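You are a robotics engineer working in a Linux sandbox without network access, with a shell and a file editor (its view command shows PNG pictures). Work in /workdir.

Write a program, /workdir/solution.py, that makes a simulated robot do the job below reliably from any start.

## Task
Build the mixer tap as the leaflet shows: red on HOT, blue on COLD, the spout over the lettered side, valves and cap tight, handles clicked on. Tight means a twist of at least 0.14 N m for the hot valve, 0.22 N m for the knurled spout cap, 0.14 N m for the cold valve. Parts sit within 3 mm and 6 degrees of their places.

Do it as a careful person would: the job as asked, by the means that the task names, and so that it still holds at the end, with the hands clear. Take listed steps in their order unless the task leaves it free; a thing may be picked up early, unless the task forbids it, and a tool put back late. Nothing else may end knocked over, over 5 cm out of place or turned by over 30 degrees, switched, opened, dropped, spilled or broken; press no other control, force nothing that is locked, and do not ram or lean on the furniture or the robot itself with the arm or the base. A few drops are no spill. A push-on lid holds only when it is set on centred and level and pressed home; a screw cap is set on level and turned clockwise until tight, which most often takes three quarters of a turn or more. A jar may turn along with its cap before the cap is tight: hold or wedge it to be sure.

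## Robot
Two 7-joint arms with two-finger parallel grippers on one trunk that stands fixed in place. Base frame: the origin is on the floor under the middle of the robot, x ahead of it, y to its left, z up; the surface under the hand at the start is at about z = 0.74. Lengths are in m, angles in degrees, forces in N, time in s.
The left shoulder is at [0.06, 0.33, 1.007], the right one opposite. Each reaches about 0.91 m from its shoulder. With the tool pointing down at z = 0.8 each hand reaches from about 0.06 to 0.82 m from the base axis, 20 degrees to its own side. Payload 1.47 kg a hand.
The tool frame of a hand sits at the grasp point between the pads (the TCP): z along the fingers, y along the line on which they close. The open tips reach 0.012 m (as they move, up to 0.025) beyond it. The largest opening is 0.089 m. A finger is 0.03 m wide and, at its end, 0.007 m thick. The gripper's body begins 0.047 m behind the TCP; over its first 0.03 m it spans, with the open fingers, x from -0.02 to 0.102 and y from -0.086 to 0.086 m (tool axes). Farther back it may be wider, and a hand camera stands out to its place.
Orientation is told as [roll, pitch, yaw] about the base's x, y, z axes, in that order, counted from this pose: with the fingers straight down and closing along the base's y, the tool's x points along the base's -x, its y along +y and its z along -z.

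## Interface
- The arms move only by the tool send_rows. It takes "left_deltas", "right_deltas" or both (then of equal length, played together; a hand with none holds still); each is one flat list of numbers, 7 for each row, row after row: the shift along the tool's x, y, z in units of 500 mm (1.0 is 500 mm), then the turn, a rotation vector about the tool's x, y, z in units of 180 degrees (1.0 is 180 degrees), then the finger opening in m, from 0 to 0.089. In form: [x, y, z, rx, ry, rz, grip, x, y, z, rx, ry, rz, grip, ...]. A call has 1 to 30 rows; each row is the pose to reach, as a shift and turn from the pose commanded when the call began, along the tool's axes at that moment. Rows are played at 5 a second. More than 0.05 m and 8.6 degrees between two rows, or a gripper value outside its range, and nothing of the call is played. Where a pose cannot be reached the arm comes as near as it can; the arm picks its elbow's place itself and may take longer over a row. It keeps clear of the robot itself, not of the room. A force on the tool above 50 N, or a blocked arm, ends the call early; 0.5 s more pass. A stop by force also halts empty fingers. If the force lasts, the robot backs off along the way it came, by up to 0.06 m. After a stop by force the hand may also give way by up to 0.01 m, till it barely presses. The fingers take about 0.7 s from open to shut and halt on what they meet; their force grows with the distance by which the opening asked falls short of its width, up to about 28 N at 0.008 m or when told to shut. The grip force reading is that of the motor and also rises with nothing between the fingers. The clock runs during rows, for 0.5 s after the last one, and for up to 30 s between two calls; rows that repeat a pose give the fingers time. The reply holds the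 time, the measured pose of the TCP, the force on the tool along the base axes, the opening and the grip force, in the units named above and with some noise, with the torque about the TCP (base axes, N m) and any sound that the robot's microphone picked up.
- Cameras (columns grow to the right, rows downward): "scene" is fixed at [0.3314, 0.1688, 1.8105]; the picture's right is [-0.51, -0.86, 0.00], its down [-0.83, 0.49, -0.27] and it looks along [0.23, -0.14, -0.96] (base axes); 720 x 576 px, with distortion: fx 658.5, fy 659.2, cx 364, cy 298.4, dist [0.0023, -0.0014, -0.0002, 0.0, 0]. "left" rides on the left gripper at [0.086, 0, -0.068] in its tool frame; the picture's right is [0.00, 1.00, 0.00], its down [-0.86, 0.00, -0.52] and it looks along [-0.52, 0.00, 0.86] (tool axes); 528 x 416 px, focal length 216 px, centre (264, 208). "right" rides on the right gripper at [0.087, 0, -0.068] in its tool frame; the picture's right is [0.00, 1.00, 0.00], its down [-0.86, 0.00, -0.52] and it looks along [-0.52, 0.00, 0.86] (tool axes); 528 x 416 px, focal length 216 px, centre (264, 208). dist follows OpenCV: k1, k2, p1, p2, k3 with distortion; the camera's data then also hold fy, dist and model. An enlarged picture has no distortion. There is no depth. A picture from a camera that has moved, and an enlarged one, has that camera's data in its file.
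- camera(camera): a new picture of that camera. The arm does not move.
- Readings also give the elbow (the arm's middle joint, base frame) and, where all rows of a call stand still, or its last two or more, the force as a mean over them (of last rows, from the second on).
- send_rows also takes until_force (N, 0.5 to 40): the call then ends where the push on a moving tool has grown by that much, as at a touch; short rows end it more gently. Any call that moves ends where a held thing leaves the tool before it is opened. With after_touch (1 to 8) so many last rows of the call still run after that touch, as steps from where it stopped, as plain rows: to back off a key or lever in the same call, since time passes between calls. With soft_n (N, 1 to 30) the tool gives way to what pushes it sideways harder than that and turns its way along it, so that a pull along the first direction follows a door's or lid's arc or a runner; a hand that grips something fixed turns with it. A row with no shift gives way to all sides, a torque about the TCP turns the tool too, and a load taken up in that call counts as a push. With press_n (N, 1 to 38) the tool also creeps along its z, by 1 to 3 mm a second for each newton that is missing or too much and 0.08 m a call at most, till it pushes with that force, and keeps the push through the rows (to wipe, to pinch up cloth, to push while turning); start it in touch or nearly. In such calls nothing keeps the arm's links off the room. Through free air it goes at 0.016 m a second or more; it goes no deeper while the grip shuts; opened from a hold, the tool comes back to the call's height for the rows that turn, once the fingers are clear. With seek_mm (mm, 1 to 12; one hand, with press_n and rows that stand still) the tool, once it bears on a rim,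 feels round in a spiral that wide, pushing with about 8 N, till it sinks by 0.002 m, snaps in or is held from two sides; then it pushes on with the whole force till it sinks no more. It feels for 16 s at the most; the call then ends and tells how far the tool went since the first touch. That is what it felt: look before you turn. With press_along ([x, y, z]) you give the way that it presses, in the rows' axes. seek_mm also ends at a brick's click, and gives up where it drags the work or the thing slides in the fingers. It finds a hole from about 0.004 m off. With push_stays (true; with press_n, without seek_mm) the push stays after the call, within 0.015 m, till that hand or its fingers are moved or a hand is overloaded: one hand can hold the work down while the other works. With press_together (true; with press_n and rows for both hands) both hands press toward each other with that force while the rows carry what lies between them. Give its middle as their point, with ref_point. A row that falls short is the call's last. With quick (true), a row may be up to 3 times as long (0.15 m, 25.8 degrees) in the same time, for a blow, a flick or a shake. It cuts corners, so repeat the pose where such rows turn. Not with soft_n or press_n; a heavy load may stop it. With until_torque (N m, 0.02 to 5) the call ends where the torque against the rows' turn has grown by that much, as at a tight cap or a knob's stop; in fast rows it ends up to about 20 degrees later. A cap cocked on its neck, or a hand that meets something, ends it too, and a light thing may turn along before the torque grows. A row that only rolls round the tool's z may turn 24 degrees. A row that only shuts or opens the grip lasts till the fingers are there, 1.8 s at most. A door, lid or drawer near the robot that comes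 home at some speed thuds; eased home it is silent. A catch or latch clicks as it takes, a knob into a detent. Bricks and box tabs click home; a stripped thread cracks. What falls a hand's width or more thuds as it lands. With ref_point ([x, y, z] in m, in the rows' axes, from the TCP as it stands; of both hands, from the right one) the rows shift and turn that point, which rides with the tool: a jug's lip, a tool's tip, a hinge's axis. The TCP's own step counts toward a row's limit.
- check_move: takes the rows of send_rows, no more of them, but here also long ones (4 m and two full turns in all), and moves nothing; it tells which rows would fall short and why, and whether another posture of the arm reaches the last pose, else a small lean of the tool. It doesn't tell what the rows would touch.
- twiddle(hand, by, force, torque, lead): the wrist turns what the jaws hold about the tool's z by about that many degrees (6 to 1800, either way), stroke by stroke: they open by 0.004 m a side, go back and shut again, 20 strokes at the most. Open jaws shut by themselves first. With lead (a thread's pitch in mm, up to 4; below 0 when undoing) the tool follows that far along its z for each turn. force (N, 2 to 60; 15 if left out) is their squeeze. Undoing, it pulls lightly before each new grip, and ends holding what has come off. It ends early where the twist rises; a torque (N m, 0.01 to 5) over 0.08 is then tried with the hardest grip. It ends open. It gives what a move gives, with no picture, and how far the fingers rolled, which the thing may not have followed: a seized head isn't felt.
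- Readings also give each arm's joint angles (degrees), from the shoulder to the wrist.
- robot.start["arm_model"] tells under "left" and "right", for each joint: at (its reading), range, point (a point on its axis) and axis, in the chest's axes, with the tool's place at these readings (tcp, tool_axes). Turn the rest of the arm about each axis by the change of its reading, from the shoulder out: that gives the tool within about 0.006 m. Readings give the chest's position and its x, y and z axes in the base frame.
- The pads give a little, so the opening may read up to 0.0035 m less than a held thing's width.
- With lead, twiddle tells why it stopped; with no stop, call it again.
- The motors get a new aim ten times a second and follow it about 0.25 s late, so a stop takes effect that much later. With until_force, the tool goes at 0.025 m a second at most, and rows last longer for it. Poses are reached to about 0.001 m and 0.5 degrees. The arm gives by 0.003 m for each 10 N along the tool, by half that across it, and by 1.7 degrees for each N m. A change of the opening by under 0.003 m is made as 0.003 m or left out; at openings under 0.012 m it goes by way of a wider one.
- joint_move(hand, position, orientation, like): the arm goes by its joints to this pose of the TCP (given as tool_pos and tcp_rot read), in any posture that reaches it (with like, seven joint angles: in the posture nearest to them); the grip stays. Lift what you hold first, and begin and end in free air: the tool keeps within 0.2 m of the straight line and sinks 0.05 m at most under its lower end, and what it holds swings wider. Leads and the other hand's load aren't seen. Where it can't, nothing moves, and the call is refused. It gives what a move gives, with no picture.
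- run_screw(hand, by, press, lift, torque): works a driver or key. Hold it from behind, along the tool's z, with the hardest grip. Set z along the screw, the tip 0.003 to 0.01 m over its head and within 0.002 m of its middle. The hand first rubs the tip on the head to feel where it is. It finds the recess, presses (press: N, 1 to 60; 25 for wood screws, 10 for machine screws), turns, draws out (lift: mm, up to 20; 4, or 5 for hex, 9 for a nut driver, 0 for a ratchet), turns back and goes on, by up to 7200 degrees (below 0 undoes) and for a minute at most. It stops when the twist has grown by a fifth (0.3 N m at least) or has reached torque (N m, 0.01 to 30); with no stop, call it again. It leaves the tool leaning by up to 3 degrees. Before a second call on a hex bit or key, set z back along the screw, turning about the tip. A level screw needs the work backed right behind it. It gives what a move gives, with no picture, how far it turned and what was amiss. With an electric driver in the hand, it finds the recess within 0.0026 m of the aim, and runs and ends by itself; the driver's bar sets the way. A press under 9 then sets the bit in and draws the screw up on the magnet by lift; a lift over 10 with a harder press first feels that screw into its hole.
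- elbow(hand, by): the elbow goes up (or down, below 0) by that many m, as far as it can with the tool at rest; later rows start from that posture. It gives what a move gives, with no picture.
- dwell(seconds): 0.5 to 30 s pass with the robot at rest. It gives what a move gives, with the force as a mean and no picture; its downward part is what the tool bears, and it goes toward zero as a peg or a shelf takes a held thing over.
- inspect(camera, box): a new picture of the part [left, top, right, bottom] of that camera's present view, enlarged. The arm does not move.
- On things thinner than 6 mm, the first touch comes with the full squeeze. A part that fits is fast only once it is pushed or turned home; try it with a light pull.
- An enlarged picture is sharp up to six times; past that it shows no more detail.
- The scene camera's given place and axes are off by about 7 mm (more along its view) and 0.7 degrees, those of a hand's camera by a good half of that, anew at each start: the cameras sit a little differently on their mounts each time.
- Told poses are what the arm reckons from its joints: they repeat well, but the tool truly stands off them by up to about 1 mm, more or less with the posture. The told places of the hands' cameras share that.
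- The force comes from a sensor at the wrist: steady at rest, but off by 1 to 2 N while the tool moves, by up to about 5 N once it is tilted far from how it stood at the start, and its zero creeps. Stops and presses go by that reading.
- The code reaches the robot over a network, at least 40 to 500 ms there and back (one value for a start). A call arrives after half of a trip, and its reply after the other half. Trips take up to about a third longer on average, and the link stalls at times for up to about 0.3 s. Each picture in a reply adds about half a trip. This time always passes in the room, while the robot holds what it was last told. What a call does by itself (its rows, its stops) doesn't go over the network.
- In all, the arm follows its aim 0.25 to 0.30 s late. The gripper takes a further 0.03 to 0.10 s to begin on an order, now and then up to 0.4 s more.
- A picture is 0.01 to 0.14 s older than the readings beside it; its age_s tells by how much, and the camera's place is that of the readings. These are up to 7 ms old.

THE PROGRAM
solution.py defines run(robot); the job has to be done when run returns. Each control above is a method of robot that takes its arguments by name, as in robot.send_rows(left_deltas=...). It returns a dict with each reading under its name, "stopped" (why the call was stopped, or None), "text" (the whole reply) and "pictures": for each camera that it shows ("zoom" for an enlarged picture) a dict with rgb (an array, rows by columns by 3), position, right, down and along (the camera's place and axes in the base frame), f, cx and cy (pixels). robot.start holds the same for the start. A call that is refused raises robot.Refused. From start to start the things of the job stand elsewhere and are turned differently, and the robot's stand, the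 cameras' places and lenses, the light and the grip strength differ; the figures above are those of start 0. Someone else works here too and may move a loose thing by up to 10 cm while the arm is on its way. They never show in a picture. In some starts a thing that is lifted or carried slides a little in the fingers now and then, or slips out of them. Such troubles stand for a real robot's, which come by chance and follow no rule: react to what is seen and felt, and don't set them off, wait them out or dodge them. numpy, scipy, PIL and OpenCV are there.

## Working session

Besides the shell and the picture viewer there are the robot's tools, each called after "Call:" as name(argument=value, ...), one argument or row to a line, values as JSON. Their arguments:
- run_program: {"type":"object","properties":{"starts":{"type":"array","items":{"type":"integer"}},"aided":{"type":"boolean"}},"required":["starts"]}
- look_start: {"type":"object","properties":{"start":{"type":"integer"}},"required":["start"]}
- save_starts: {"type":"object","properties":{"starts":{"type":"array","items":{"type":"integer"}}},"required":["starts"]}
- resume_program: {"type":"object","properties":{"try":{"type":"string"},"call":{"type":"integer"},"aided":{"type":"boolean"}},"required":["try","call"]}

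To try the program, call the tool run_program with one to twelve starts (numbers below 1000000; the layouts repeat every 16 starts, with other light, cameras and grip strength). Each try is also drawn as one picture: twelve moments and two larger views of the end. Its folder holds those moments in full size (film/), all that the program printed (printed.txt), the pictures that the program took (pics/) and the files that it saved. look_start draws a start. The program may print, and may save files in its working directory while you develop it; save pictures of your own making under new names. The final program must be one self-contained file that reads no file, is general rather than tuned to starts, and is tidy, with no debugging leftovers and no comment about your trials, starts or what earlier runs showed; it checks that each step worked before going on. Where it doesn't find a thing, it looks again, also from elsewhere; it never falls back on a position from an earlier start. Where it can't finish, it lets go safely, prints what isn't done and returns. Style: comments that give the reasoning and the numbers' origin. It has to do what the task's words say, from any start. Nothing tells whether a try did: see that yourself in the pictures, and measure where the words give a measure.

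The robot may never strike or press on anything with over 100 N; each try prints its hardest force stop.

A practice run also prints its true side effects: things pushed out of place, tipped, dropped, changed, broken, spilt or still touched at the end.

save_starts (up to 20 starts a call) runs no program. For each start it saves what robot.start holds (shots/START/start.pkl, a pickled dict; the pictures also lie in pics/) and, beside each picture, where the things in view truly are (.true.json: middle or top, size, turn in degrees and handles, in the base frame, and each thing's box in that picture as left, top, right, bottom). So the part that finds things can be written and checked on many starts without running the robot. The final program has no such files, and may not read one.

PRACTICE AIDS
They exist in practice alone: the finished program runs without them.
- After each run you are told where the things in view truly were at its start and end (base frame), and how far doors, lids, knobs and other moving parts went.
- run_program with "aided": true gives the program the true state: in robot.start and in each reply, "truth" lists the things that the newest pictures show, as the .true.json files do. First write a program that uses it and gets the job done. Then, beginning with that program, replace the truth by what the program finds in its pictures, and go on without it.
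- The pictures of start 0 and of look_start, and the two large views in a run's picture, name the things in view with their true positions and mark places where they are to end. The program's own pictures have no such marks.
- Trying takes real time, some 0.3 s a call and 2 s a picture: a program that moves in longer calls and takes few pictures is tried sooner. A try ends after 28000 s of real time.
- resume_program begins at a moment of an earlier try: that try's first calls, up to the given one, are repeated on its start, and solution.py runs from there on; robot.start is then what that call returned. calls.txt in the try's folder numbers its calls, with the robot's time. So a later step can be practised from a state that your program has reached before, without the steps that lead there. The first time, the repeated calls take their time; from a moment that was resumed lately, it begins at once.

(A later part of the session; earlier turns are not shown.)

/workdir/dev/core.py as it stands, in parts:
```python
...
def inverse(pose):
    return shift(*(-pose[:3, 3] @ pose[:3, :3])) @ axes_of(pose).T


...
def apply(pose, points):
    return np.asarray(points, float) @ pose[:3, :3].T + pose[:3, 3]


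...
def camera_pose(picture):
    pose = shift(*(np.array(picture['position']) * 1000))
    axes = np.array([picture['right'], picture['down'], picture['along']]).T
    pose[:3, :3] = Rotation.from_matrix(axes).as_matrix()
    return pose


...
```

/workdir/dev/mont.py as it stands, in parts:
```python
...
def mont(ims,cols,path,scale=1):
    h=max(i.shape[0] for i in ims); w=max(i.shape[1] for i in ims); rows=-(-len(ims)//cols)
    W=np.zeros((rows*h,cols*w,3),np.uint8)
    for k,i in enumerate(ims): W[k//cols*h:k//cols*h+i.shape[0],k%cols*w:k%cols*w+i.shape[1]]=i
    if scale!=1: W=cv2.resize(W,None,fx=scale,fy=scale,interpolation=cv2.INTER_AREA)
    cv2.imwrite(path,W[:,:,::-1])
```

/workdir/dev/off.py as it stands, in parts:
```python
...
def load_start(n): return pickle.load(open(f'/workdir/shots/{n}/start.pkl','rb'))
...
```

```bash
cd /workdir; cat dev/src/g_job.py dev/src/h_steps.py
```

```text
# ------------------------------------------------------------------ handling

class Plan:
    def __init__(self, score, arm=None, hold=None, goal=None):
        self.score, self.arm, self.hold, self.goal = score, arm, hold, goal


class Handler(Bench):
    """Picks parts up and sets them down."""

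    held = None     # the arm that carries a part, the part, and the tool's pose where it took it

    def plan(self, arm, part, goals, leans, stood=True):
        """The hold that leaves most room both where the part is and at one of the goals.
        Among equals, the one with the least turning of the wrist."""
        others, picks = self.others(part), []
        if length(part.middle - arm.shoulder) > 850 or arm.sign * part.middle[1] < -230:
            return Plan(0.0)

        def turning(a, b):
            return 1 - abs(arm.posture(a)[2] - arm.posture(b)[2]) / 1500

        for lean, (spare, worth) in itertools.product(leans, ((7.0, 1.0), (3.5, 0.6))):
            for hold in holds(part, lean, spare, stood, others):
                tool = part.pose @ hold.pose
                score = room(arm, tool, (hold.width, hold.opening), others) * worth
                picks.append((score * turning(arm.pose, tool), hold))
        best = Plan(0.0)
        for score, hold in sorted(picks, key=lambda pick: -pick[0]):
            if score <= best.score + 0.02:
                break
            ends = [(turning(part.pose @ hold.pose, goal @ hold.pose), arm.ease(goal @ hold.pose), goal)
                    for goal in goals]
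            for worth, ease, goal in sorted(ends, key=lambda end: -end[0] * end[1]):
                if min(score, ease * worth) <= best.score + 0.02:
                    break
                there = room(arm, goal @ hold.pose, (hold.width, hold.width + 12), others) * worth
                if min(score, there) > best.score and gap(part.at(shift(z=20) @ goal), others) > -3:
                    best = Plan(min(score, there), arm, hold, goal)
        return best

    def free_spots(self, part):
        """Places on the bare table in front of the robot that suit the left hand."""
        spots = grid(np.arange(370, 500, 40), np.arange(-100, 260, 50), [TABLE + 8])
        space = np.min([other.distance(spots, cap=110.0) for other in self.others(part)], axis=0)
        ease = np.array([self.left.ease(tool_pose(spot + 20 * UP, 180)) for spot in spots])
        worth = np.minimum(space / 110, ease)
        return [shift(*spots[k, :2], TABLE) for k in np.argsort(-worth)[:6] if worth[k] > 0.7 * worth.max()]

    def sight(self, arm, part):
        """Find the part again near where it was, in a close picture from where the hand is."""
        view, others = arm.view(surround(part, 16)), self.others(part)
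        found = search(spun(part), [view], square(12, 1.5), 1.5, others)
        found = fit(found, [view], (3, 2, 1, 0.7), LEANING if 2 < part.tilt < 178 else STANDING, others)
        if merit(found, [view], others) < 0.35:
            raise Trouble(f'the {part.name} is not where it was')
        # Of the turns in which it looks the same, keep the one for which the hold was planned.
        spin = turn_of(inverse(part.pose) @ found.pose)[2]
        part.pose = found.pose @ turn(z=wrapped(spin, PERIOD.get(part.name, 1e-6)) - spin)

    def in_hand(self, arm, part, view, others=()):
        """Measure how the part sits in the fingers, where it may have slid down or swung."""
        if arm.width < 4:
            raise Trouble(f'the {part.name} is not in the fingers')
        pivot, scored = shift(*part.hub) @ axes_of(arm.pose), []
        for slid, swung in itertools.product((0, 2.5, 5, 7.5, 10, 12.5, -2.5), (0, -7, 7)):
            start = part.at(shift(z=-slid) @ pivot @ turn(y=swung) @ inverse(pivot) @ part.pose)
            found = fit(start, [view], (2, 1.5, 1, 0.7), (0.8, 1, 1.5, 1, 3, 4), others, frame=arm.pose)
            # One picture tells distance poorly, so the likelier fit is one that has not moved,
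            # or else has moved straight down.
            moved, lean = found.hub - part.hub, between(found.pose[:3, 2], part.pose[:3, 2])
            doubt = 0.02 * length(moved[:2]) + 0.003 * (abs(moved[2]) + lean)
            scored.append((merit(found, [view], others) - doubt, found))
        found = max(scored, key=lambda entry: entry[0])[1]
        if merit(found, [view], others) < 0.3:
            raise Trouble(f'the {part.name} sits badly in the fingers')
        part.pose = found.pose

    def close_on(self, arm, tool, width, name):
        """Feel down to a pose with open fingers and shut them on something of a known width."""
        if arm.feel(shift(z=40) @ tool, tool) > 2.5:
            raise Trouble(f'the fingers met something beside the {name}')
        arm.set_grip(SHUT)
        if abs(arm.width - width) > 5:
            raise Trouble(f'the fingers missed the {name}')

    def pick(self, arm, part, hold):
        arm.grip = hold.opening
        self.travel(arm, shift(z=50) @ part.pose @ hold.pose)
        self.sight(arm, part)
        self.close_on(arm, part.pose @ hold.pose, hold.width, part.name)
        self.held = arm, part, arm.pose
        self.carry(arm, part, arm.move, shift(z=18) @ arm.pose, stride=10)

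    @staticmethod
    def carry(arm, part, motion, *goals, **options):
        """Make one of the arm's motions and keep track of the part in its fingers."""
        carried = inverse(arm.pose) @ part.pose
        try:
            return motion(*goals, **options)
        finally:
            part.pose = arm.pose @ carried

    @staticmethod
    def tool_for(arm, part, goal):
        return goal @ inverse(part.pose) @ arm.pose

    def let_go(self, arm):
        self.held = None
        arm.set_grip(arm.width + 12)
        arm.move(shift(z=50) @ arm.pose, stride=15)

    def set_down(self, arm, part, goal):
        self.travel(arm, shift(z=15) @ self.tool_for(arm, part, goal), part)
        self.in_hand(arm, part, arm.view(surround(part, 12)))
        tool = self.tool_for(arm, part, goal)
        if self.carry(arm, part, arm.feel, shift(z=8) @ tool, shift(z=-4) @ tool, force=3) > 9:
            raise Trouble(f'something is under the {part.name}')
        self.let_go(arm)
        part.pose = shift(*(part.pose - goal)[:2, 3]) @ goal

    def relay(self, part):
        """Move a part to where, and to how, the left hand can take it from straight above."""
        spots, turns = self.free_spots(part), [turn(z=yaw) for yaw in range(0, 360, 20)]
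        # The spout's nozzle hangs 21.5 mm over its foot, 107 mm beyond the foot's edge.
        rest = shift(x=19) @ turn(y=11.3) @ shift(x=-19) if part.name == 'spout' else np.eye(4)
        goals = [spot @ yaw @ rest for spot in spots for yaw in turns]
        arms = self.left, self.right
        if part.tilt < 30:
            tries = [(goals, (0,), True), (goals, (-12, 12, -24, 24), True)]
        else:
            # Lying across the left arm's line of reach, it can be stood up from either side.
            level = swing(part.pose[:3, 2], part.pose[:3, 2] * (1, 1, 0)) @ axes_of(part.pose)
            lying = turn(z=-bearing(level[:3, 2])) @ level @ shift(*-part.shape.middle)
            lying = shift(z=WAIST[part.name][0] / 2) @ lying
            across = [spot @ turn(z=bearing(spot[:3, 3] - self.left.shoulder) + yaw) @ lying
                      for spot in spots for yaw in (90, -90)]
            tries = [(goals, (-35, -30, -25, 25, 30, 35, -60, -55, 55, 60), True),
                     (across, (0, -15, 15), False)]
        best = Plan(0.0)
        for goals, leans, stood in tries:
            for arm in arms:
                best = max(best, self.plan(arm, part, goals, leans, stood), key=lambda plan: plan.score)
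            if best.score > 0.3:
                break
        if not best.arm:
            raise Trouble(f'no way to grip the {part.name}')
        self.pick(best.arm, part, best.hold)
        self.set_down(best.arm, part, best.goal)

    def free_hands(self):
        """After a mishap: put back what is still held, open the fingers and draw the hands up."""
        if self.held and self.held[0].width > 4:
            arm, part, origin = self.held
            try:
                self.carry(arm, part, arm.move, shift(z=30) @ arm.pose, stride=15)
                self.travel(arm, shift(z=30) @ origin, part)
                arm.feel(origin, force=3)
            except (Trouble, self.robot.Refused) as trouble:
                print(f'The {part.name} could not be put back: {trouble}.')
        self.held = None
        for arm in (self.left, self.right):
            if arm.pose[2, 3] < 950:
                arm.set_grip(arm.width + 12)
                arm.send(arm.through([shift(z=70) @ arm.pose], 15))


# ------------------------------------------------------------------- the job

class Step:
    """A part for a fitting.  Heights are over the deck's underside: `mouth` is the top of what
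    the part goes over or into, `rest` is where its foot lands, and `home` where it is to end."""

    def __init__(self, name, colour, fitting, mouth, rest, home, tight=None):
        self.name, self.colour, self.fitting, self.tight = name, colour, fitting, tight
        self.mouth, self.rest, self.home = mouth, rest, home

    def __str__(self):
        place = {'red': 'HOT', 'blue': 'COLD', 'post': 'the post'}[self.fitting]
        return f'{self.colour + " " if self.colour else ""}{self.name} on {place}'


# The leaflet's order.  A seat ends at 58, a tight valve's spindle at 98, and the post at 108.
STEPS = [
    *(Step('base ring', None, side, 58, 33, 33) for side in LABEL),
    *(Step('valve', side, side, 58, 46.5, 42.4, tight=0.14) for side in LABEL),
    *(Step('shroud', None, side, 99, 45, 45) for side in LABEL),
    *(Step('handle', side, side, 99, 84.8, 83.9) for side in LABEL),
    Step('glide ring', None, 'post', 108, 41, 41),
    Step('spout', None, 'post', 108, 50, 50),
    Step('cap', None, 'post', 108, 98, 95, tight=0.22),
]
# To press a part home: the fingers' opening, the height of the face that they bear on, and the
# most force.  Push fits take up to 45 N, and the arm stops itself at 50.
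PRESS = {'base ring': (34, 12, 12), 'glide ring': (25, 9, 12), 'shroud': (12, 35.5, 12),
         'spout': (25, 45, 46), 'handle': (SHUT, 28, 47)}
# To turn a part: the height of the finger tips, some 4 mm clear of the seat or the spout.
TIPS = {'valve': 62.5, 'cap': 99.5}


class Builder(Handler):
    """Carries out the leaflet's steps."""

    def goals(self, step):
        """The spout's neck goes over the lettered side, a handle's arms along the deck's edges."""
        yaws = {'spout': (-90,), 'handle': (0, 90, 180, 270)}.get(step.name, range(0, 360, 15))
        goals = [self.site(step.fitting, step.rest) @ turn(z=yaw) for yaw in yaws]
        if step.name == 'spout' and self.left.ease(goals[0] @ NECK) < 0.4:
            # The wrist is near its end there: the spout goes on askew and is swivelled later.
            goals += [goals[0] @ turn(z=yaw) for yaw in (-35, 35)]
        return goals

    def fetch(self, step):
        """Pick up the step's part with the left hand; returns it and where it is to go."""
        parts = [part for part in self.loose if (part.name, part.colour) == (step.name, step.colour)]
        if not parts:
            raise Trouble(f'the {step.name} is not to be seen')
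        part = max(parts, key=lambda part: part.middle[1])
        for _ in range(5):
            if part.tilt < 30:
                plan = self.plan(self.left, part, self.goals(step), (0,))
                if plan.score > 0.1:
                    self.pick(self.left, part, plan.hold)
                    return part, inverse(self.deck.pose) @ plan.goal
            self.relay(part)
        raise Trouble(f'the {step.name} cannot be taken from above')

    def see_deck(self, view, part):
        """Follow the deck, as the camera sees it from here; one fitting tells little of its yaw."""
        seen = fit(self.deck, [view], (3, 2, 1, 0.7), (20, 20, 0.02, 0.02, 0.02, 0.15), [part])
        if merit(seen, [view], [part]) < 0.3:
            raise Trouble('the deck is not where it was')
        self.deck.pose = seen.pose

    def view_site(self, step, part):
        low = max(33, step.rest - 15)
        fitting = apply(self.site(step.fitting), grid((-24, 24), (-24, 24), (low, step.mouth)))
        return self.left.view(np.vstack([surround(part, 10), fitting]))

    def height(self, part):
        return part.pose[2, 3] - self.deck.pose[2, 3]

    def set_on(self, step, part, goal):
        """Hold the part over its fitting, line the two up in one picture, and lower it by feel."""
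        arm, entry = self.left, step.mouth - step.rest

        def tool(rise):
            return shift(z=rise) @ self.tool_for(arm, part, self.deck.pose @ goal)

        self.travel(arm, tool(entry + 14), part)
        for _ in range(5):
            view = self.view_site(step, part)
            self.in_hand(arm, part, view)
            self.see_deck(view, part)
            if gap(Body(arm.shape(arm.width + 12), tool(1)), self.others(part)) < 0:
                raise Trouble(f'the {part.name} has slid too far in the fingers')
            miss, lean = arm.error(tool(entry + 14))
            if miss > 4 or lean > 2.5:
                self.carry(arm, part, arm.move, tool(entry + 14), stride=10)
                continue
            rest = arm.read('wrist_force')
            self.carry(arm, part, arm.feel, tool(entry + 6), tool(-2))
            if self.height(part) > step.rest + 2:
                self.carry(arm, part, arm.send, [arm.pose] * 8, press_n=9)
            self.carry(arm, part, arm.ease_off, rest)
            if self.height(part) > step.rest + 2:
                self.in_hand(arm, part, self.view_site(step, part), [self.deck])
            if self.height(part) < step.mouth - 0.6 * entry:
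                return self.let_go(arm)
            self.carry(arm, part, arm.move, tool(entry + 14), stride=10)
        raise Trouble(f'the {part.name} does not go on')

    def look_on(self, step, part):
        """Measure how a part sits on its fitting; returns its pose relative to where it is to end."""
        view = self.view_site(step, part)
        self.see_deck(view, part)
        others, place = [self.deck], self.site(step.fitting)
        spin = turn(z=bearing((inverse(place) @ part.pose)[:3, 0]))
        starts = [part.at(place @ shift(z=z) @ spin) for z in np.arange(step.home, step.mouth + 2, 2)]
        fits = [fit(search(spun(start), [view], HERE, 1.2, others), [view],
                    (2, 1.5, 1, 0.7), (0.7, 0.7, 3, 1, 1, 20), others) for start in starts[:12]]
        found = max(fits, key=lambda body: merit(body, [view], others))
        if merit(found, [view], others) < 0.3:
            raise Trouble(f'the {part.name} is not on its fitting')
        part.pose = found.pose
        return inverse(self.site(step.fitting, step.home)) @ part.pose

    def yaws_at(self, step, part, height, width):
        """The widest range of tool yaws, lowest and highest, in which the hand is free on a
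        fitting with its tips at a height."""
        arm = self.left
        place = self.site(step.fitting, height + tip_reach(width))[:3, 3]
        yaws = bearing(place - arm.shoulder) + 180 + steps(135, 15)
        hands = (Body(arm.shape(width), shift(z=8) @ tool_pose(place, yaw)) for yaw in yaws)
        free = [gap(hand, self.others(part)) > 6 for hand in hands]
        runs = [[yaw for yaw, _ in run] for clear, run in
                itertools.groupby(zip(yaws, free), key=lambda pair: pair[1]) if clear]
        if not runs:
            raise Trouble(f'no room for the hand at the {part.name}')
        widest = max(runs, key=len)
        return widest[0], widest[-1]

    def press(self, step, part):
        """Press a part home with the finger tips; returns whether it snapped in."""
        arm, (width, face, force) = self.left, PRESS[part.name]
        low, high = self.yaws_at(step, part, step.home + face, width)
        yaw = (low + high) / 2 + wrapped(yaw_and_lean(arm.pose)[0] - (low + high) / 2)
        top = self.site(step.fitting, self.height(part) + face + tip_reach(width))[:3, 3]
        tool = tool_pose(top, np.clip(yaw, low, high))
        self.travel(arm, shift(z=25) @ tool)
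        arm.set_grip(width)
        rest = arm.read('wrist_force')
        arm.feel(shift(z=step.home - self.height(part) - 3) @ tool, force=4)
        arm.push(force, rest)
        snapped = 'snap' in arm.heard
        arm.move(shift(z=15) @ tool, stride=10)
        arm.grip = 60.0
        arm.move(shift(z=35) @ tool, stride=10)
        return snapped

    def screw(self, step, part):
        """Turn a part clockwise, stroke by stroke, till it takes half as much again as is asked."""
        arm, width, period = self.left, WAIST[part.name][0], PERIOD.get(part.name, 15)
        low, high = self.yaws_at(step, part, TIPS[part.name], width + 10)
        if high - low < 75:
            raise Trouble(f'no room to turn the {part.name}')
        place = self.site(step.fitting, TIPS[part.name] + tip_reach(width))[:3, 3]

        def yaw():
            return (low + high) / 2 + wrapped(yaw_and_lean(arm.pose)[0] - (low + high) / 2)

        def wind(by, pace, **options):
            # The tool follows the thread's lead of 1.5 mm a turn.
            angles = np.linspace(0, by, int(abs(by) / pace) + 2)[1:]
            rows = [arm.pose @ turn(z=angle) @ shift(z=angle / 240) for angle in angles]
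            return arm.send(rows + rows[-1:] * (0 if options else 2), **options)

        def regrip():
            """Open, go back by whole flats and shut; returns what the twist reads without a load."""
            arm.set_grip(width + 10)
            back, start = (high - yaw() + 3) // period * period, tool_pose(place, yaw())
            rows = [start @ turn(z=-angle) for angle in np.linspace(0, back, int(back / 22) + 2)]
            arm.send(rows + rows[-1:] * 3)
            zero = arm.read('torque')[2]
            arm.set_grip(SHUT)
            if abs(arm.width - width) > 5:
                raise Trouble(f'the fingers missed the {part.name}')
            return zero

        first = high - (high - bearing(part.pose[:3, 0])) % period
        arm.grip = width + 14
        self.travel(arm, shift(z=45) @ tool_pose(place, first))
        self.close_on(arm, tool_pose(place, first), width, part.name)
        for stroke in range(int(2200 / (high - low - 30))):
            # A light push lets the thread take.  A fast stroke ends some 15 degrees late, so it
            # ends at a low twist, and the rest is wound up in small steps, read at rest.
            push = {'press_n': 4} if stroke == 0 else {}
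            stopped = wind(yaw() - low, 10, until_torque=0.6 * step.tight, **push)
            zero = regrip()
            twist, since = 0.0, yaw()
            while stopped and since - yaw() < (12 if twist < 0.5 * step.tight else 60):
                wind(1.5, 1.5)
                twist = arm.read('torque')[2] - zero
                LOG('twist', round(since - yaw(), 1), round(twist, 3))
                if twist > 1.5 * step.tight:
                    return self.let_go(arm)
        raise Trouble(f'the {part.name} does not take the thread')

    def swivel(self, step, part):
        """Turn the spout on its post till its neck is over the lettered side."""
        arm, goal = self.left, self.site('post', self.height(part)) @ turn(z=-90)
        grip = max((NECK, NECK @ turn(z=180)),
                   key=lambda grip: min(arm.ease(part.pose @ grip), arm.ease(goal @ grip)))
        arm.grip = WAIST['spout'][0] + 14
        self.travel(arm, shift(z=50) @ part.pose @ grip)
        self.close_on(arm, part.pose @ grip, WAIST['spout'][0], 'spout')
        by, pivot = bearing((inverse(part.pose) @ goal)[:3, 0]), self.site('post')
        rows = [pivot @ turn(z=angle) @ inverse(pivot) @ arm.pose
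                for angle in np.linspace(0, by, int(abs(by) / 3) + 2)]
        self.carry(arm, part, arm.send, rows + rows[-1:])
        self.let_go(arm)

    def install(self, step):
        part, goal = self.fetch(step)
        self.set_on(step, part, goal)
        off = self.look_on(step, part)
        if step.tight:
            self.screw(step, part)
            off = self.look_on(step, part)
        elif step.name == 'handle' or off[2, 3] > 1.2:
            LOG('snapped', self.press(step, part))
            off = self.look_on(step, part)
        if step.name == 'spout' and abs(bearing(off[:3, 0]) + 90) > 2.5:
            self.swivel(step, part)
            off = self.look_on(step, part)
        self.mount(part)
```

```bash
cd /workdir; cat dev/aid.py dev/aid2.py dev/x3.py dev/tr.py dev/pv.py dev/calls.py dev/build.py
```

```text
# ---- development helpers (not part of the final program)
import pickle, time, traceback
import builtins, sys
LOGF=[None]; NOTES=[]
def print(*a,**k):
    if LOGF[0] is None: builtins.print(*a,**k)
    else: builtins.print(*a,**k,file=LOGF[0],flush=True)
class Recorder:
    def __init__(s, robot):
        s.r=robot; s.Refused=robot.Refused; s.start=robot.start; s.log=[]; s.last=robot.start
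    def __getattr__(s,name):
        def call(**k):
            r=getattr(s.r,name)(**k)
            d=dict(r); d['pictures']={c:{a:b for a,b in p.items() if a!='rgb'} for c,p in r.get('pictures',{}).items()}
            s.log.append((name,k,d))
            if 'left_tool_pos' in r: s.last=r
            return r
        return call
    def dump(s):
        pickle.dump((s.start,s.log),open('log.pkl','wb')); pickle.dump(NOTES,open('notes.pkl','wb'))
def fmt(P): return 't'+str(np.round(P[:3,3],2).tolist())+' r'+str(np.round(turn_of(P),1).tolist())
def state(arm,tag=''):
    L,h=arm.reply,arm.side
    extra=[l for l in L['text'].split('\n') if not l.startswith(('t:','left_','right_','chest','left joints','right joints','stopped'))]
    print(f"#{len(getattr(arm.robot,'log',[]))} {tag} t={L['t']} p={np.round(arm.pose[:3,3],1).tolist()} r={L[h+'_tcp_rot']} F={L[h+'_wrist_force']} T={L[h+'_torque']} w={arm.width:.1f} gf={L[h+'_grasp_force']} {(L['stopped'] or '')[:60]}",*extra)
def truth_bodies(truth):
    out=[]
    for t in truth:
        if 'yaw' not in t: continue
        n=t['name']; c=np.array(t['centre'])*1000; yaw=t['yaw']; tilt=t['tilt']; foot=t['foot_top_z'][0]*1000
        colour='red' if n.startswith('hot') else 'blue' if n.startswith('cold') else None
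        key=[k for k in ('deck','base ring','shroud','glide ring','neck spout','valve','handle','cap','tray','leaflet') if n.endswith(k)]
        if not key: continue
        k=key[0].replace('neck ','')
        if k=='valve' and tilt>20: P=shift(*c)@turn(z=yaw-90)@turn(y=tilt)@turn(z=90)@shift(z=-28)
        elif k=='spout': P=shift(c[0],c[1],foot)@turn(z=yaw-90)@shift(x=-55)
        elif k=='leaflet':
            P=shift(c[0],c[1],TABLE)@turn(z=wrapped(yaw+90,180))@shift(x=-96)
        else: P=shift(c[0],c[1],foot)@turn(z=yaw)
        out.append(Body(SHAPES[k],P,k,colour))
    return out
def run(robot):
    robot=Recorder(robot); LOGF[0]=open('log.txt','w')
    try: go(robot)
    except Exception:
        print(traceback.format_exc()); builtins.print(traceback.format_exc().strip().split('\n')[-1])
    finally: robot.dump()
# ---- development: logging
LOG=print
def spy(cls,name,after):
    f=getattr(cls,name)
    def g(*a,**k):
        r=f(*a,**k); after(r,*a,**k); return r
    setattr(cls,name,g)
def ncall(x): return len(getattr(x.robot,'log',[]))
def _send(r,arm,poses,grips=None,**o):
    if o or r or arm.reply.get('heard') or arm.reply[arm.side+'_wrist_force'][2]>8: state(arm,str(o))
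spy(Arm,'send',_send)
spy(Arm,'set_grip',lambda r,arm,w: w==0 and state(arm,f'grip {w:.0f}'))
spy(Handler,'plan',lambda r,s,arm,part,goals,leans,*a,**k: print('plan',arm.side,part.name,part.colour,round(leans[0]),round(r.score,2), (r.hold.width,r.hold.spare,np.round(yaw_and_lean(part.pose@r.hold.pose)[1]).tolist(),r.goal[:2,3].round().tolist()) if r.arm else ''))
MERIT=[0]
_merit=merit
def merit(*a,**k):
    MERIT[0]=_merit(*a,**k); return MERIT[0]
def snapshot(s):
    f=lambda B:[(b.name,b.colour,b.pose.copy()) for b in B]
    return dict(deck=s.deck.pose.copy(),fitted=f(s.fitted),loose=f(s.loose),fixtures=f(s.fixtures),holders=f(s.holders),corr=(s.left.correction,s.right.correction))
def watch(cls,name,which):
    f=getattr(cls,name)
    def g(s,*a,**k):
        b=which(s,*a); p=b.pose.copy(); ok='FAIL'; snap=snapshot(s)
        try:
            r=f(s,*a,**k); ok=''; return r
        finally:
            NOTES.append(dict(snap,what=name,call=ncall(s),name=b.name,colour=b.colour,before=p,after=b.pose.copy(),ok=ok,index=s.loose.index(b) if b in s.loose else -1))
            d=shift(*-b.shape.middle)@inverse(p)@b.pose@shift(*b.shape.middle)
            print(f'   {name} #{ncall(s)}',b.name,fmt(d),round(MERIT[0],2),ok,('=> '+fmt(r)) if not ok and name=='look_on' else '')
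    setattr(cls,name,g)
watch(Handler,'sight',lambda s,arm,part:part); watch(Handler,'in_hand',lambda s,arm,part,*a:part)
watch(Builder,'see_deck',lambda s,*a:s.deck); watch(Builder,'look_on',lambda s,step,part:part)
spy(Bench,'calibrate',lambda r,s,arm: print('calibrated',arm.side,fmt(arm.correction),round(MERIT[0],2),'deck',fmt(s.deck.pose)))
spy(Bench,'survey',lambda r,s,*a: (NOTES.append(dict(snapshot(s),what='survey',call=ncall(s))),print(f'survey #{ncall(s)}',' '.join(f'{b.name[:4]}{b.hub.round().astype(int).tolist()}{round(b.tilt) or str()}'.replace(' ','') for b in s.fixtures+s.holders+s.loose))))
_install=Builder.install
def _inst(s,step,*a):
    print(f'==== {step} #{ncall(s)} t={s.left.reply["t"]}'); return _install(s,step,*a)
Builder.install=_inst
def go(robot):
    job=Builder(robot); job.survey([(s.name,s.colour) for s in STEPS],(90,270))
    for step in STEPS[8:]: job.install(step)
    job.look_at_deck(job.left,90,250)
    job.park(job.left); robot.camera(camera='scene')
import json,glob,numpy as np
def truth(n):
    T={}
    for f in sorted(glob.glob(f'/workdir/shots/{n}/pics/*.true.json')+glob.glob(f'/workdir/shots/{n}/*.true.json')):
        d=json.load(open(f)); d=d if isinstance(d,list) else d.get('things',d)
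        for t in d:
            if 'centre' in t: T[t['name'],tuple(np.round(np.array(t['centre'][:2])*200))]=t
    return list(T.values())
# pv.py RUN call call ... : montage of the pictures of these calls (1-based numbers as in calls.py)
from replay import *
ims=[]
for a in sys.argv[1:]:
    if not a.isdigit(): rb=Replay('/workdir/runs/'+a); continue
    for c,p in rb.reply(int(a)-1)['pictures'].items():
        im=np.ascontiguousarray(p['rgb']); cv2.putText(im,'#'+a,(4,18),0,.6,(255,255,0),2); ims.append(im)
mont(ims,min(4,len(ims)),'/workdir/pics/a.png',.75)
import sys,pickle,numpy as np
st,rec=pickle.load(open(sys.argv[1]+'/log.pkl','rb'))
a=int(sys.argv[2]); b=int(sys.argv[3]) if len(sys.argv)>3 else len(rec)
if a<0: a+=len(rec)
for i,(n,k,r) in enumerate(rec):
    if not a<=i+1<=b: continue
    if 'left_tool_pos' not in r: print(i+1,n); continue
    h=k.get('hand') or ('right' if 'right_deltas' in k else 'left'); rows=len(k.get(h+'_deltas',[]))//7
    o={x:y for x,y in k.items() if 'deltas' not in x}
    print(i+1,r['t'],h[0],n if n!='send_rows' else rows,o or '',(np.array(r[h+'_tool_pos'])*1000).round(1).tolist(),r[h+'_tcp_rot'],'F',r[h+'_wrist_force'],'T',r[h+'_torque'][2],'w',round(r[h+'_gripper_width']*1000,1),'q',np.round(r[h+'_joint angles']).astype(int).tolist(),(r['stopped'] or '')[:90])
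import sys,glob
s=''.join(open(f).read() for f in sorted(glob.glob('/workdir/dev/src/*.py')))
open('/workdir/dev/core.py','w').write(s)
for f in sys.argv[1:]: s+='\n'+open(f).read()
open('/workdir/solution.py','w').write(s)
```

View /workdir/start0/pics/000_scene.png

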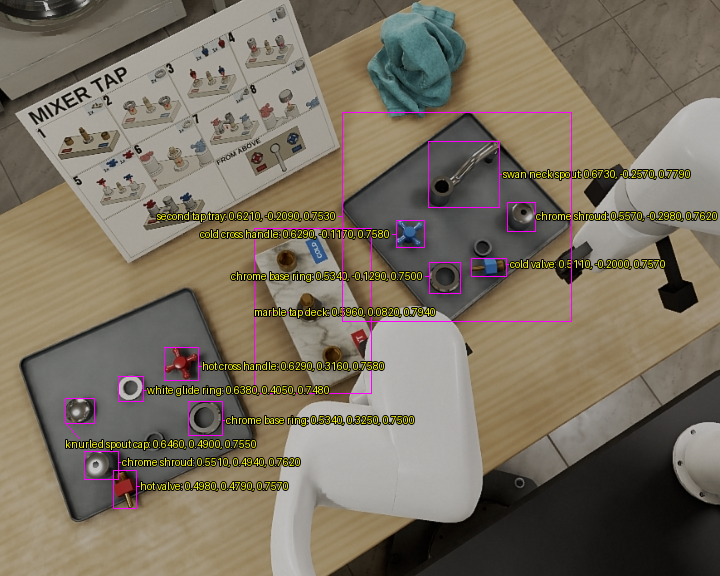

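```bash
cd /workdir; cat dev/replay.py dev/off.py dev/mont.py dev/t5.py; echo ------; head -30 dev/t6.py; echo -----; head -30 dev/t7.py; echo ----; head -30 dev/t8.py; ls shots; ls runs/012_start2 | head; cat runs/012_start2/log.txt | cut -c1-220 | tail -32
```

```text
"""Replay a recorded run offline:  from replay import *; rb=Replay('runs/005_start0')"""
import sys,pickle,glob,os,time
import numpy as np, cv2
sys.path.insert(0,'/workdir/dev')
from mont import mont
class End(BaseException): pass
class Replay:
    class Refused(Exception): pass
    def __init__(s,run):
        s.start,s.rec=pickle.load(open(f'{run}/log.pkl','rb')); s.i=0; s.run=run
        s.files=sorted([f for f in glob.glob(f'{run}/pics/*.png') if not os.path.basename(f).startswith('000_')],key=lambda f:int(os.path.basename(f).split('_')[0]))
        s.at={}; k=0
        for i,(n,a,r) in enumerate(s.rec):
            for c in r.get('pictures',{}): s.at[i,c]=s.files[k]; k+=1
    def reply(s,i):
        r=dict(s.rec[i][2]); r['pictures']={c:dict(p,rgb=cv2.imread(s.at[i,c])[:,:,::-1].copy()) for c,p in r['pictures'].items()}
        return r
    def __getattr__(s,name):
        def call(**k):
            # moves may differ in number: skip ahead to the next recorded call of this kind, but never past a picture
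            if s.i>=len(s.rec): raise End()
            if name=='inspect':
                while s.i<len(s.rec) and s.rec[s.i][0]!='inspect': s.i+=1
                if s.i>=len(s.rec): raise End()
            elif s.rec[s.i][0]=='inspect':
                j=s.i
                while s.rec[j][0]=='inspect': j-=1
                return s.reply(j)
            s.i+=1
            return s.reply(s.i-1)
        return call
def load(path='/workdir/solution.py'):
    import types
    m=types.ModuleType('sol'); exec(compile(open(path).read(),path,'exec'),m.__dict__); return m
def draw(view,bodies,others=(),label=''):
    im=np.ascontiguousarray(view.rgb.copy())
    for b in bodies:
        p,t=view.edges(b,[o for o in others if o is not b])
        if not len(p): continue
        for (u,v),s in zip(view.project(p)[0],view.shows(p)):
            if abs(u)<3000 and abs(v)<3000: cv2.circle(im,(int(round(u*16)),int(round(v*16))),20,(0,255,0) if s else (255,0,255),-1,cv2.LINE_AA,4)
    cv2.putText(im,label,(4,18),0,.6,(255,255,0),2)
    return im
def spy_fit(m,rb,ims):
    fit=m.fit
    def f(body,views,reaches,prior,others=(),*a,**k):
        r=fit(body,views,reaches,prior,others,*a,**k)
        ims.append((rb.i,r.name,draw(views[-1],[r],others,f'#{rb.i} {r.name}'))); return r
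    m.fit=f
import sys,pickle,time
sys.path.insert(0,'/workdir/dev')
from core import *
from mont import mont
class FakeRobot:
    def __init__(s,start): s.start=start
def load_start(n): return pickle.load(open(f'/workdir/shots/{n}/start.pkl','rb'))
def mkview(arm,pic,width=89):
    pose=camera_pose(pic)@inverse(arm.mount)
    arm.reply=dict(arm.reply)
    arm.reply[arm.side+'_tool_pos']=pose[:3,3]/1000
    arm.reply[arm.side+'_tcp_rot']=Rotation.from_matrix((pose@DOWN)[:3,:3]).as_euler('xyz',degrees=True)
    arm.reply[arm.side+'_gripper_width']=width/1000
    return View(pic,arm)
def draw(view,bodies,others=(),scale=1):
    im=cv2.resize(view.rgb,None,fx=scale,fy=scale,interpolation=cv2.INTER_CUBIC) if scale!=1 else view.rgb.copy()
    im=np.ascontiguousarray(im)
    for b in bodies:
        p,t=view.edges(b,[o for o in others if o is not b])
        if not len(p): continue
        sh=view.shows(p)
        for (u,v),s in zip((view.project(p)[0]+.5)*scale-.5,sh):
            if abs(u)<3000 and abs(v)<3000: cv2.circle(im,(int(round(u*16)),int(round(v*16))),18,(0,255,0) if s else (255,0,255),-1,cv2.LINE_AA,4)
    return im
def fmt(P): return 't'+str(np.round(P[:3,3],2))+' r'+str(np.round(turn_of(P),2))
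import numpy as np, cv2
def mont(ims,cols,path,scale=1):
    h=max(i.shape[0] for i in ims); w=max(i.shape[1] for i in ims); rows=-(-len(ims)//cols)
    W=np.zeros((rows*h,cols*w,3),np.uint8)
    for k,i in enumerate(ims): W[k//cols*h:k//cols*h+i.shape[0],k%cols*w:k%cols*w+i.shape[1]]=i
    if scale!=1: W=cv2.resize(W,None,fx=scale,fy=scale,interpolation=cv2.INTER_AREA)
    cv2.imwrite(path,W[:,:,::-1])
from off import *
import core
from replay import Replay
from tr import truth
exec(open('/workdir/dev/aid.py').read().split('def truth_bodies')[1].join(['def truth_bodies','']).split('def run')[0])
run=sys.argv[1]; n=int(run.split('start')[1])%16
rb=Replay('/workdir/runs/'+run); B=Builder(rb); A={'left':B.left,'right':B.right}
V=[]; last=rb.start
def mk(side,reply,pic): A[side].reply=reply; return View(pic,A[side])
for i,(nm,k,r) in enumerate(rb.rec):
    if 'left_tool_pos' in r: last=r
    for c,p in (rb.reply(i)['pictures'] if r.get('pictures') else {}).items():
        if k['camera']!='scene' and len(V)<54: V.append(mk(k['camera'],last,p))
if run<'011': V=V[32:42]+V[12:32]+V[42:]+V[:12]
q=iter(V)
B.photograph=lambda *a:[next(q) for _ in range(10)]
B.look_at_deck=lambda *a:[next(q) for _ in range(4)]
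sc={}
_id=core.identify
def idf(*a):
    r=_id(*a); sc[id(r[1])]=r[0]; keep.append(r); return r
keep=[]; core.identify=idf
t=time.time(); B.survey([(s.name,s.colour) for s in STEPS],(90,270))
TB=truth_bodies(truth(n)); s=f'{run} {time.time()-t:.0f}s '
for b in [B.deck]+B.loose:
    tb=min([x for x in TB if x.name==b.name],key=lambda x:length(x.middle-b.middle))
    s+=f"{b.name[:4]} {sc.get(id(b),0):.2f} {(b.middle-tb.middle).round().astype(int).tolist()}{round(b.tilt) or ''}; ".replace(', ',',')
ok=[b.middle for b in B.loose+B.holders]
print(s,len(B.loose),[b.name for b in B.holders],'false',round(max([r[0] for r in keep if r[1] and min(length(np.array(ok)-r[1].middle))>30],default=0),2))
pickle.dump([(b.name,b.colour,b.pose) for b in [B.deck]+B.fixtures+B.holders+B.loose],open(f'/workdir/dev/lay{n}.pkl','wb'))
if len(sys.argv)>2: print([(r[1].name,round(r[0],2),r[1].middle.round().tolist()) for r in keep if r[0]>.45 and r[1] not in B.loose],len(keep))
------
src=open('/workdir/dev/t5.py').read().split("t=time.time(); B.survey")[0]
exec(src)
fp=B.find_parts; S={}
B.find_parts=lambda views,w:S.update(v=views)
B.survey([],(90,270)); views=S['v']
TB=[b for b in truth_bodies(truth(n)) if b.name in WAIST]
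TB+=[Body(SHAPES['collar'],p,'collar') for nm,c,p in pickle.load(open(f'lay{n}.pkl','rb')) if nm=='collar']
def sharp(body,views,others):
    out=[]
    for view in views:
        p,t=view.edges(body,others); sh=view.shows(p)
        if sh.sum()<6: continue
        off,_,w=match_edges(view,p[sh],t[sh],1.5); size=view.project(p[sh])[1]
        out.append(w*np.maximum(1.4*size,.2)**2*np.exp(-(off/(.3+.5*size))**2))
    return np.concatenate(out).mean(),sum(map(len,out))//len(out)
for tb in TB:
    if tb.colour: continue
    pl=np.r_[tb.pose[:2,3],B.floor(tb.middle)]; near=showing(views,pl+10*UP); s=f'{tb.name[:6]:6}: '
    for k in ('base ring','shroud','glide ring','cap','collar','spout'):
        m,b=_id(k,None,0,near,pl,[B.deck]); h,c=sharp(b,near,[B.deck]); s+=f"{'*' if k==tb.name else ' '}{k[:3]} {m*100:2.0f} {h*100:2.0f} {c:3d} |"
    print(s)
-----
src=open('/workdir/dev/t5.py').read().split("t=time.time(); B.survey")[0]
exec(src)
S={}
B.find_parts=lambda views,w:S.update(v=views)
B.survey([],(90,270)); views=S['v']
tb=[b for b in truth_bodies(truth(n)) if b.name=='spout'][0]
pl=np.r_[tb.pose[:2,3],744.]; near=showing(views,pl+10*UP); ims=[]
m,b=_id('spout',None,0,near,pl,[B.deck]); b2=fit(b,near,(2,1.5,1),LEANING); print(m,fmt(b.pose),merit(b2,near),fmt(b2.pose),b2.tilt,fmt(tb.pose))
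for v in near:
    u=v.project(b.middle)[0]; im=draw(v,[b],scale=2); x,y=np.clip((u*2-220).astype(int),0,[1056-440,832-440]); ims.append(im[y:y+440,x:x+440])
pl=np.r_[(tb.middle+(-91,-349,0))[:2],740]; print(pl); near=showing(views,pl+10*UP)
ims+=[draw(v,[_id('spout',None,90,near,pl,[B.deck])[1]]) for v in near]
mont(ims,3,'/workdir/pics/a.png',.9)
----
src=open('/workdir/dev/t5.py').read().split("t=time.time(); B.survey")[0]
exec(src)
W=V[:30:5]+[B.left.first,B.right.first]; t=time.time()
b=find_large('leaflet',W,(850,100),250,steps(30,5))
print(run,fmt(b.pose@shift(x=96)),support(b,W,HERE,2),round(time.time()-t),[t['centre'] for t in truth(n) if 'leaf' in t['name']])
0
1
10
11
12
13
14
15
2
3
4
5
6
7
8
9
calls.txt
film
film.png
log.pkl
log.txt
notes.pkl
pics
printed.txt
solution.py
==== spout on the post #86 t=169.3
plan left spout None 0 0.0 
plan left spout None 0 0.0 
plan right spout None 0 0.78 (18, 7.0, [0.0, -0.0], [410.0, -50.0])
   sight #90 spout t[-0.4, -0.06, -0.0] r[0.0, -0.0, 0.2] 0.67  
#91 {'until_force': 5.0} t=183.4 p=[675.8, -150.2, 780.3] r=[0.3, 0.0, -95.8] F=[0.0, 0.2, -0.2] T=[-0.05, 0.0, 0.01] w=31.9 gf=0.1 
#92 grip 0 t=184.9 p=[675.9, -150.1, 780.5] r=[0.3, 0.0, -95.8] F=[0.3, 0.4, -0.1] T=[-0.01, 0.0, 0.01] w=17.6 gf=27.6 
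   in_hand #95 spout t[0.4, 0.06, 0.09] r[-0.3, -0.2, -1.0] 0.68  
#96 {'until_force': 3} t=192.3 p=[442.7, -77.9, 781.8] r=[0.6, 11.5, -39.3] F=[0.2, 0.0, -2.8] T=[0.02, 0.05, 0.01] w=17.6 gf=28.6 stopped in row 4 (right hand): the force on the tool changed
Traceback (most recent call last):
  File "solution.py", line 1637, in run
    try: go(robot)
         ~~^^^^^^^
  File "solution.py", line 1684, in go
    for step in STEPS[8:]: job.install(step)
                           ~~~~~~~~~~~^^^^^^
  File "solution.py", line 1679, in _inst
    print(f'==== {step} #{ncall(s)} t={s.left.reply["t"]}'); return _install(s,step,*a)
                                                                    ~~~~~~~~^^^^^^^^^^^
  File "solution.py", line 1580, in install
    part, goal = self.fetch(step)
                 ~~~~~~~~~~^^^^^^
  File "solution.py", line 1421, in fetch
    self.relay(part)
    ~~~~~~~~~~^^^^^^
  File "solution.py", line 1345, in relay
    self.set_down(best.arm, part, best.goal)
    ~~~~~~~~~~~~~^^^^^^^^^^^^^^^^^^^^^^^^^^^
  File "solution.py", line 1314, in set_down
    raise Trouble(f'something is under the {part.name}')
<run_path>.Trouble: something is under the spout
```

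```bash
cd /workdir/dev; cat > top.py <<'EOF'
# top.py n n n : the scene picture rectified onto the table plane (x up, y left), grid each 100 mm
from off import *
ims=[]
for n in sys.argv[1:]:
    p=load_start(int(n))['pictures']['scene']; P=camera_pose(p)
    xs=np.arange(950,150,-2.); ys=np.arange(750,-550,-2.)
    G=np.stack([*np.meshgrid(xs,ys,indexing='ij'),np.full((len(xs),len(ys)),745.)],-1)
    L=apply(inverse(P),G); uv=(L[...,:2]/L[...,2:]*p['f']+(p['cx'],p['cy'])).astype(np.float32)
    im=cv2.remap(p['rgb'],uv,None,cv2.INTER_LINEAR)
    for x in range(200,1000,100): im[int((950-x)/2),::4]=(255,255,0); cv2.putText(im,str(x),(2,int((950-x)/2)),0,.4,(255,255,0),1)
    for y in range(-500,800,100): im[::4,int((750-y)/2)]=(255,255,0)
    im[::2,375]=(255,0,0)
    cv2.putText(im,n,(40,20),0,.7,(255,0,255),2); ims.append(im)
mont(ims,min(len(ims),3),'/workdir/pics/a.png',.9)
EOF
python3 top.py 2 4 7 9 14 1
```

```text
(no output)
```

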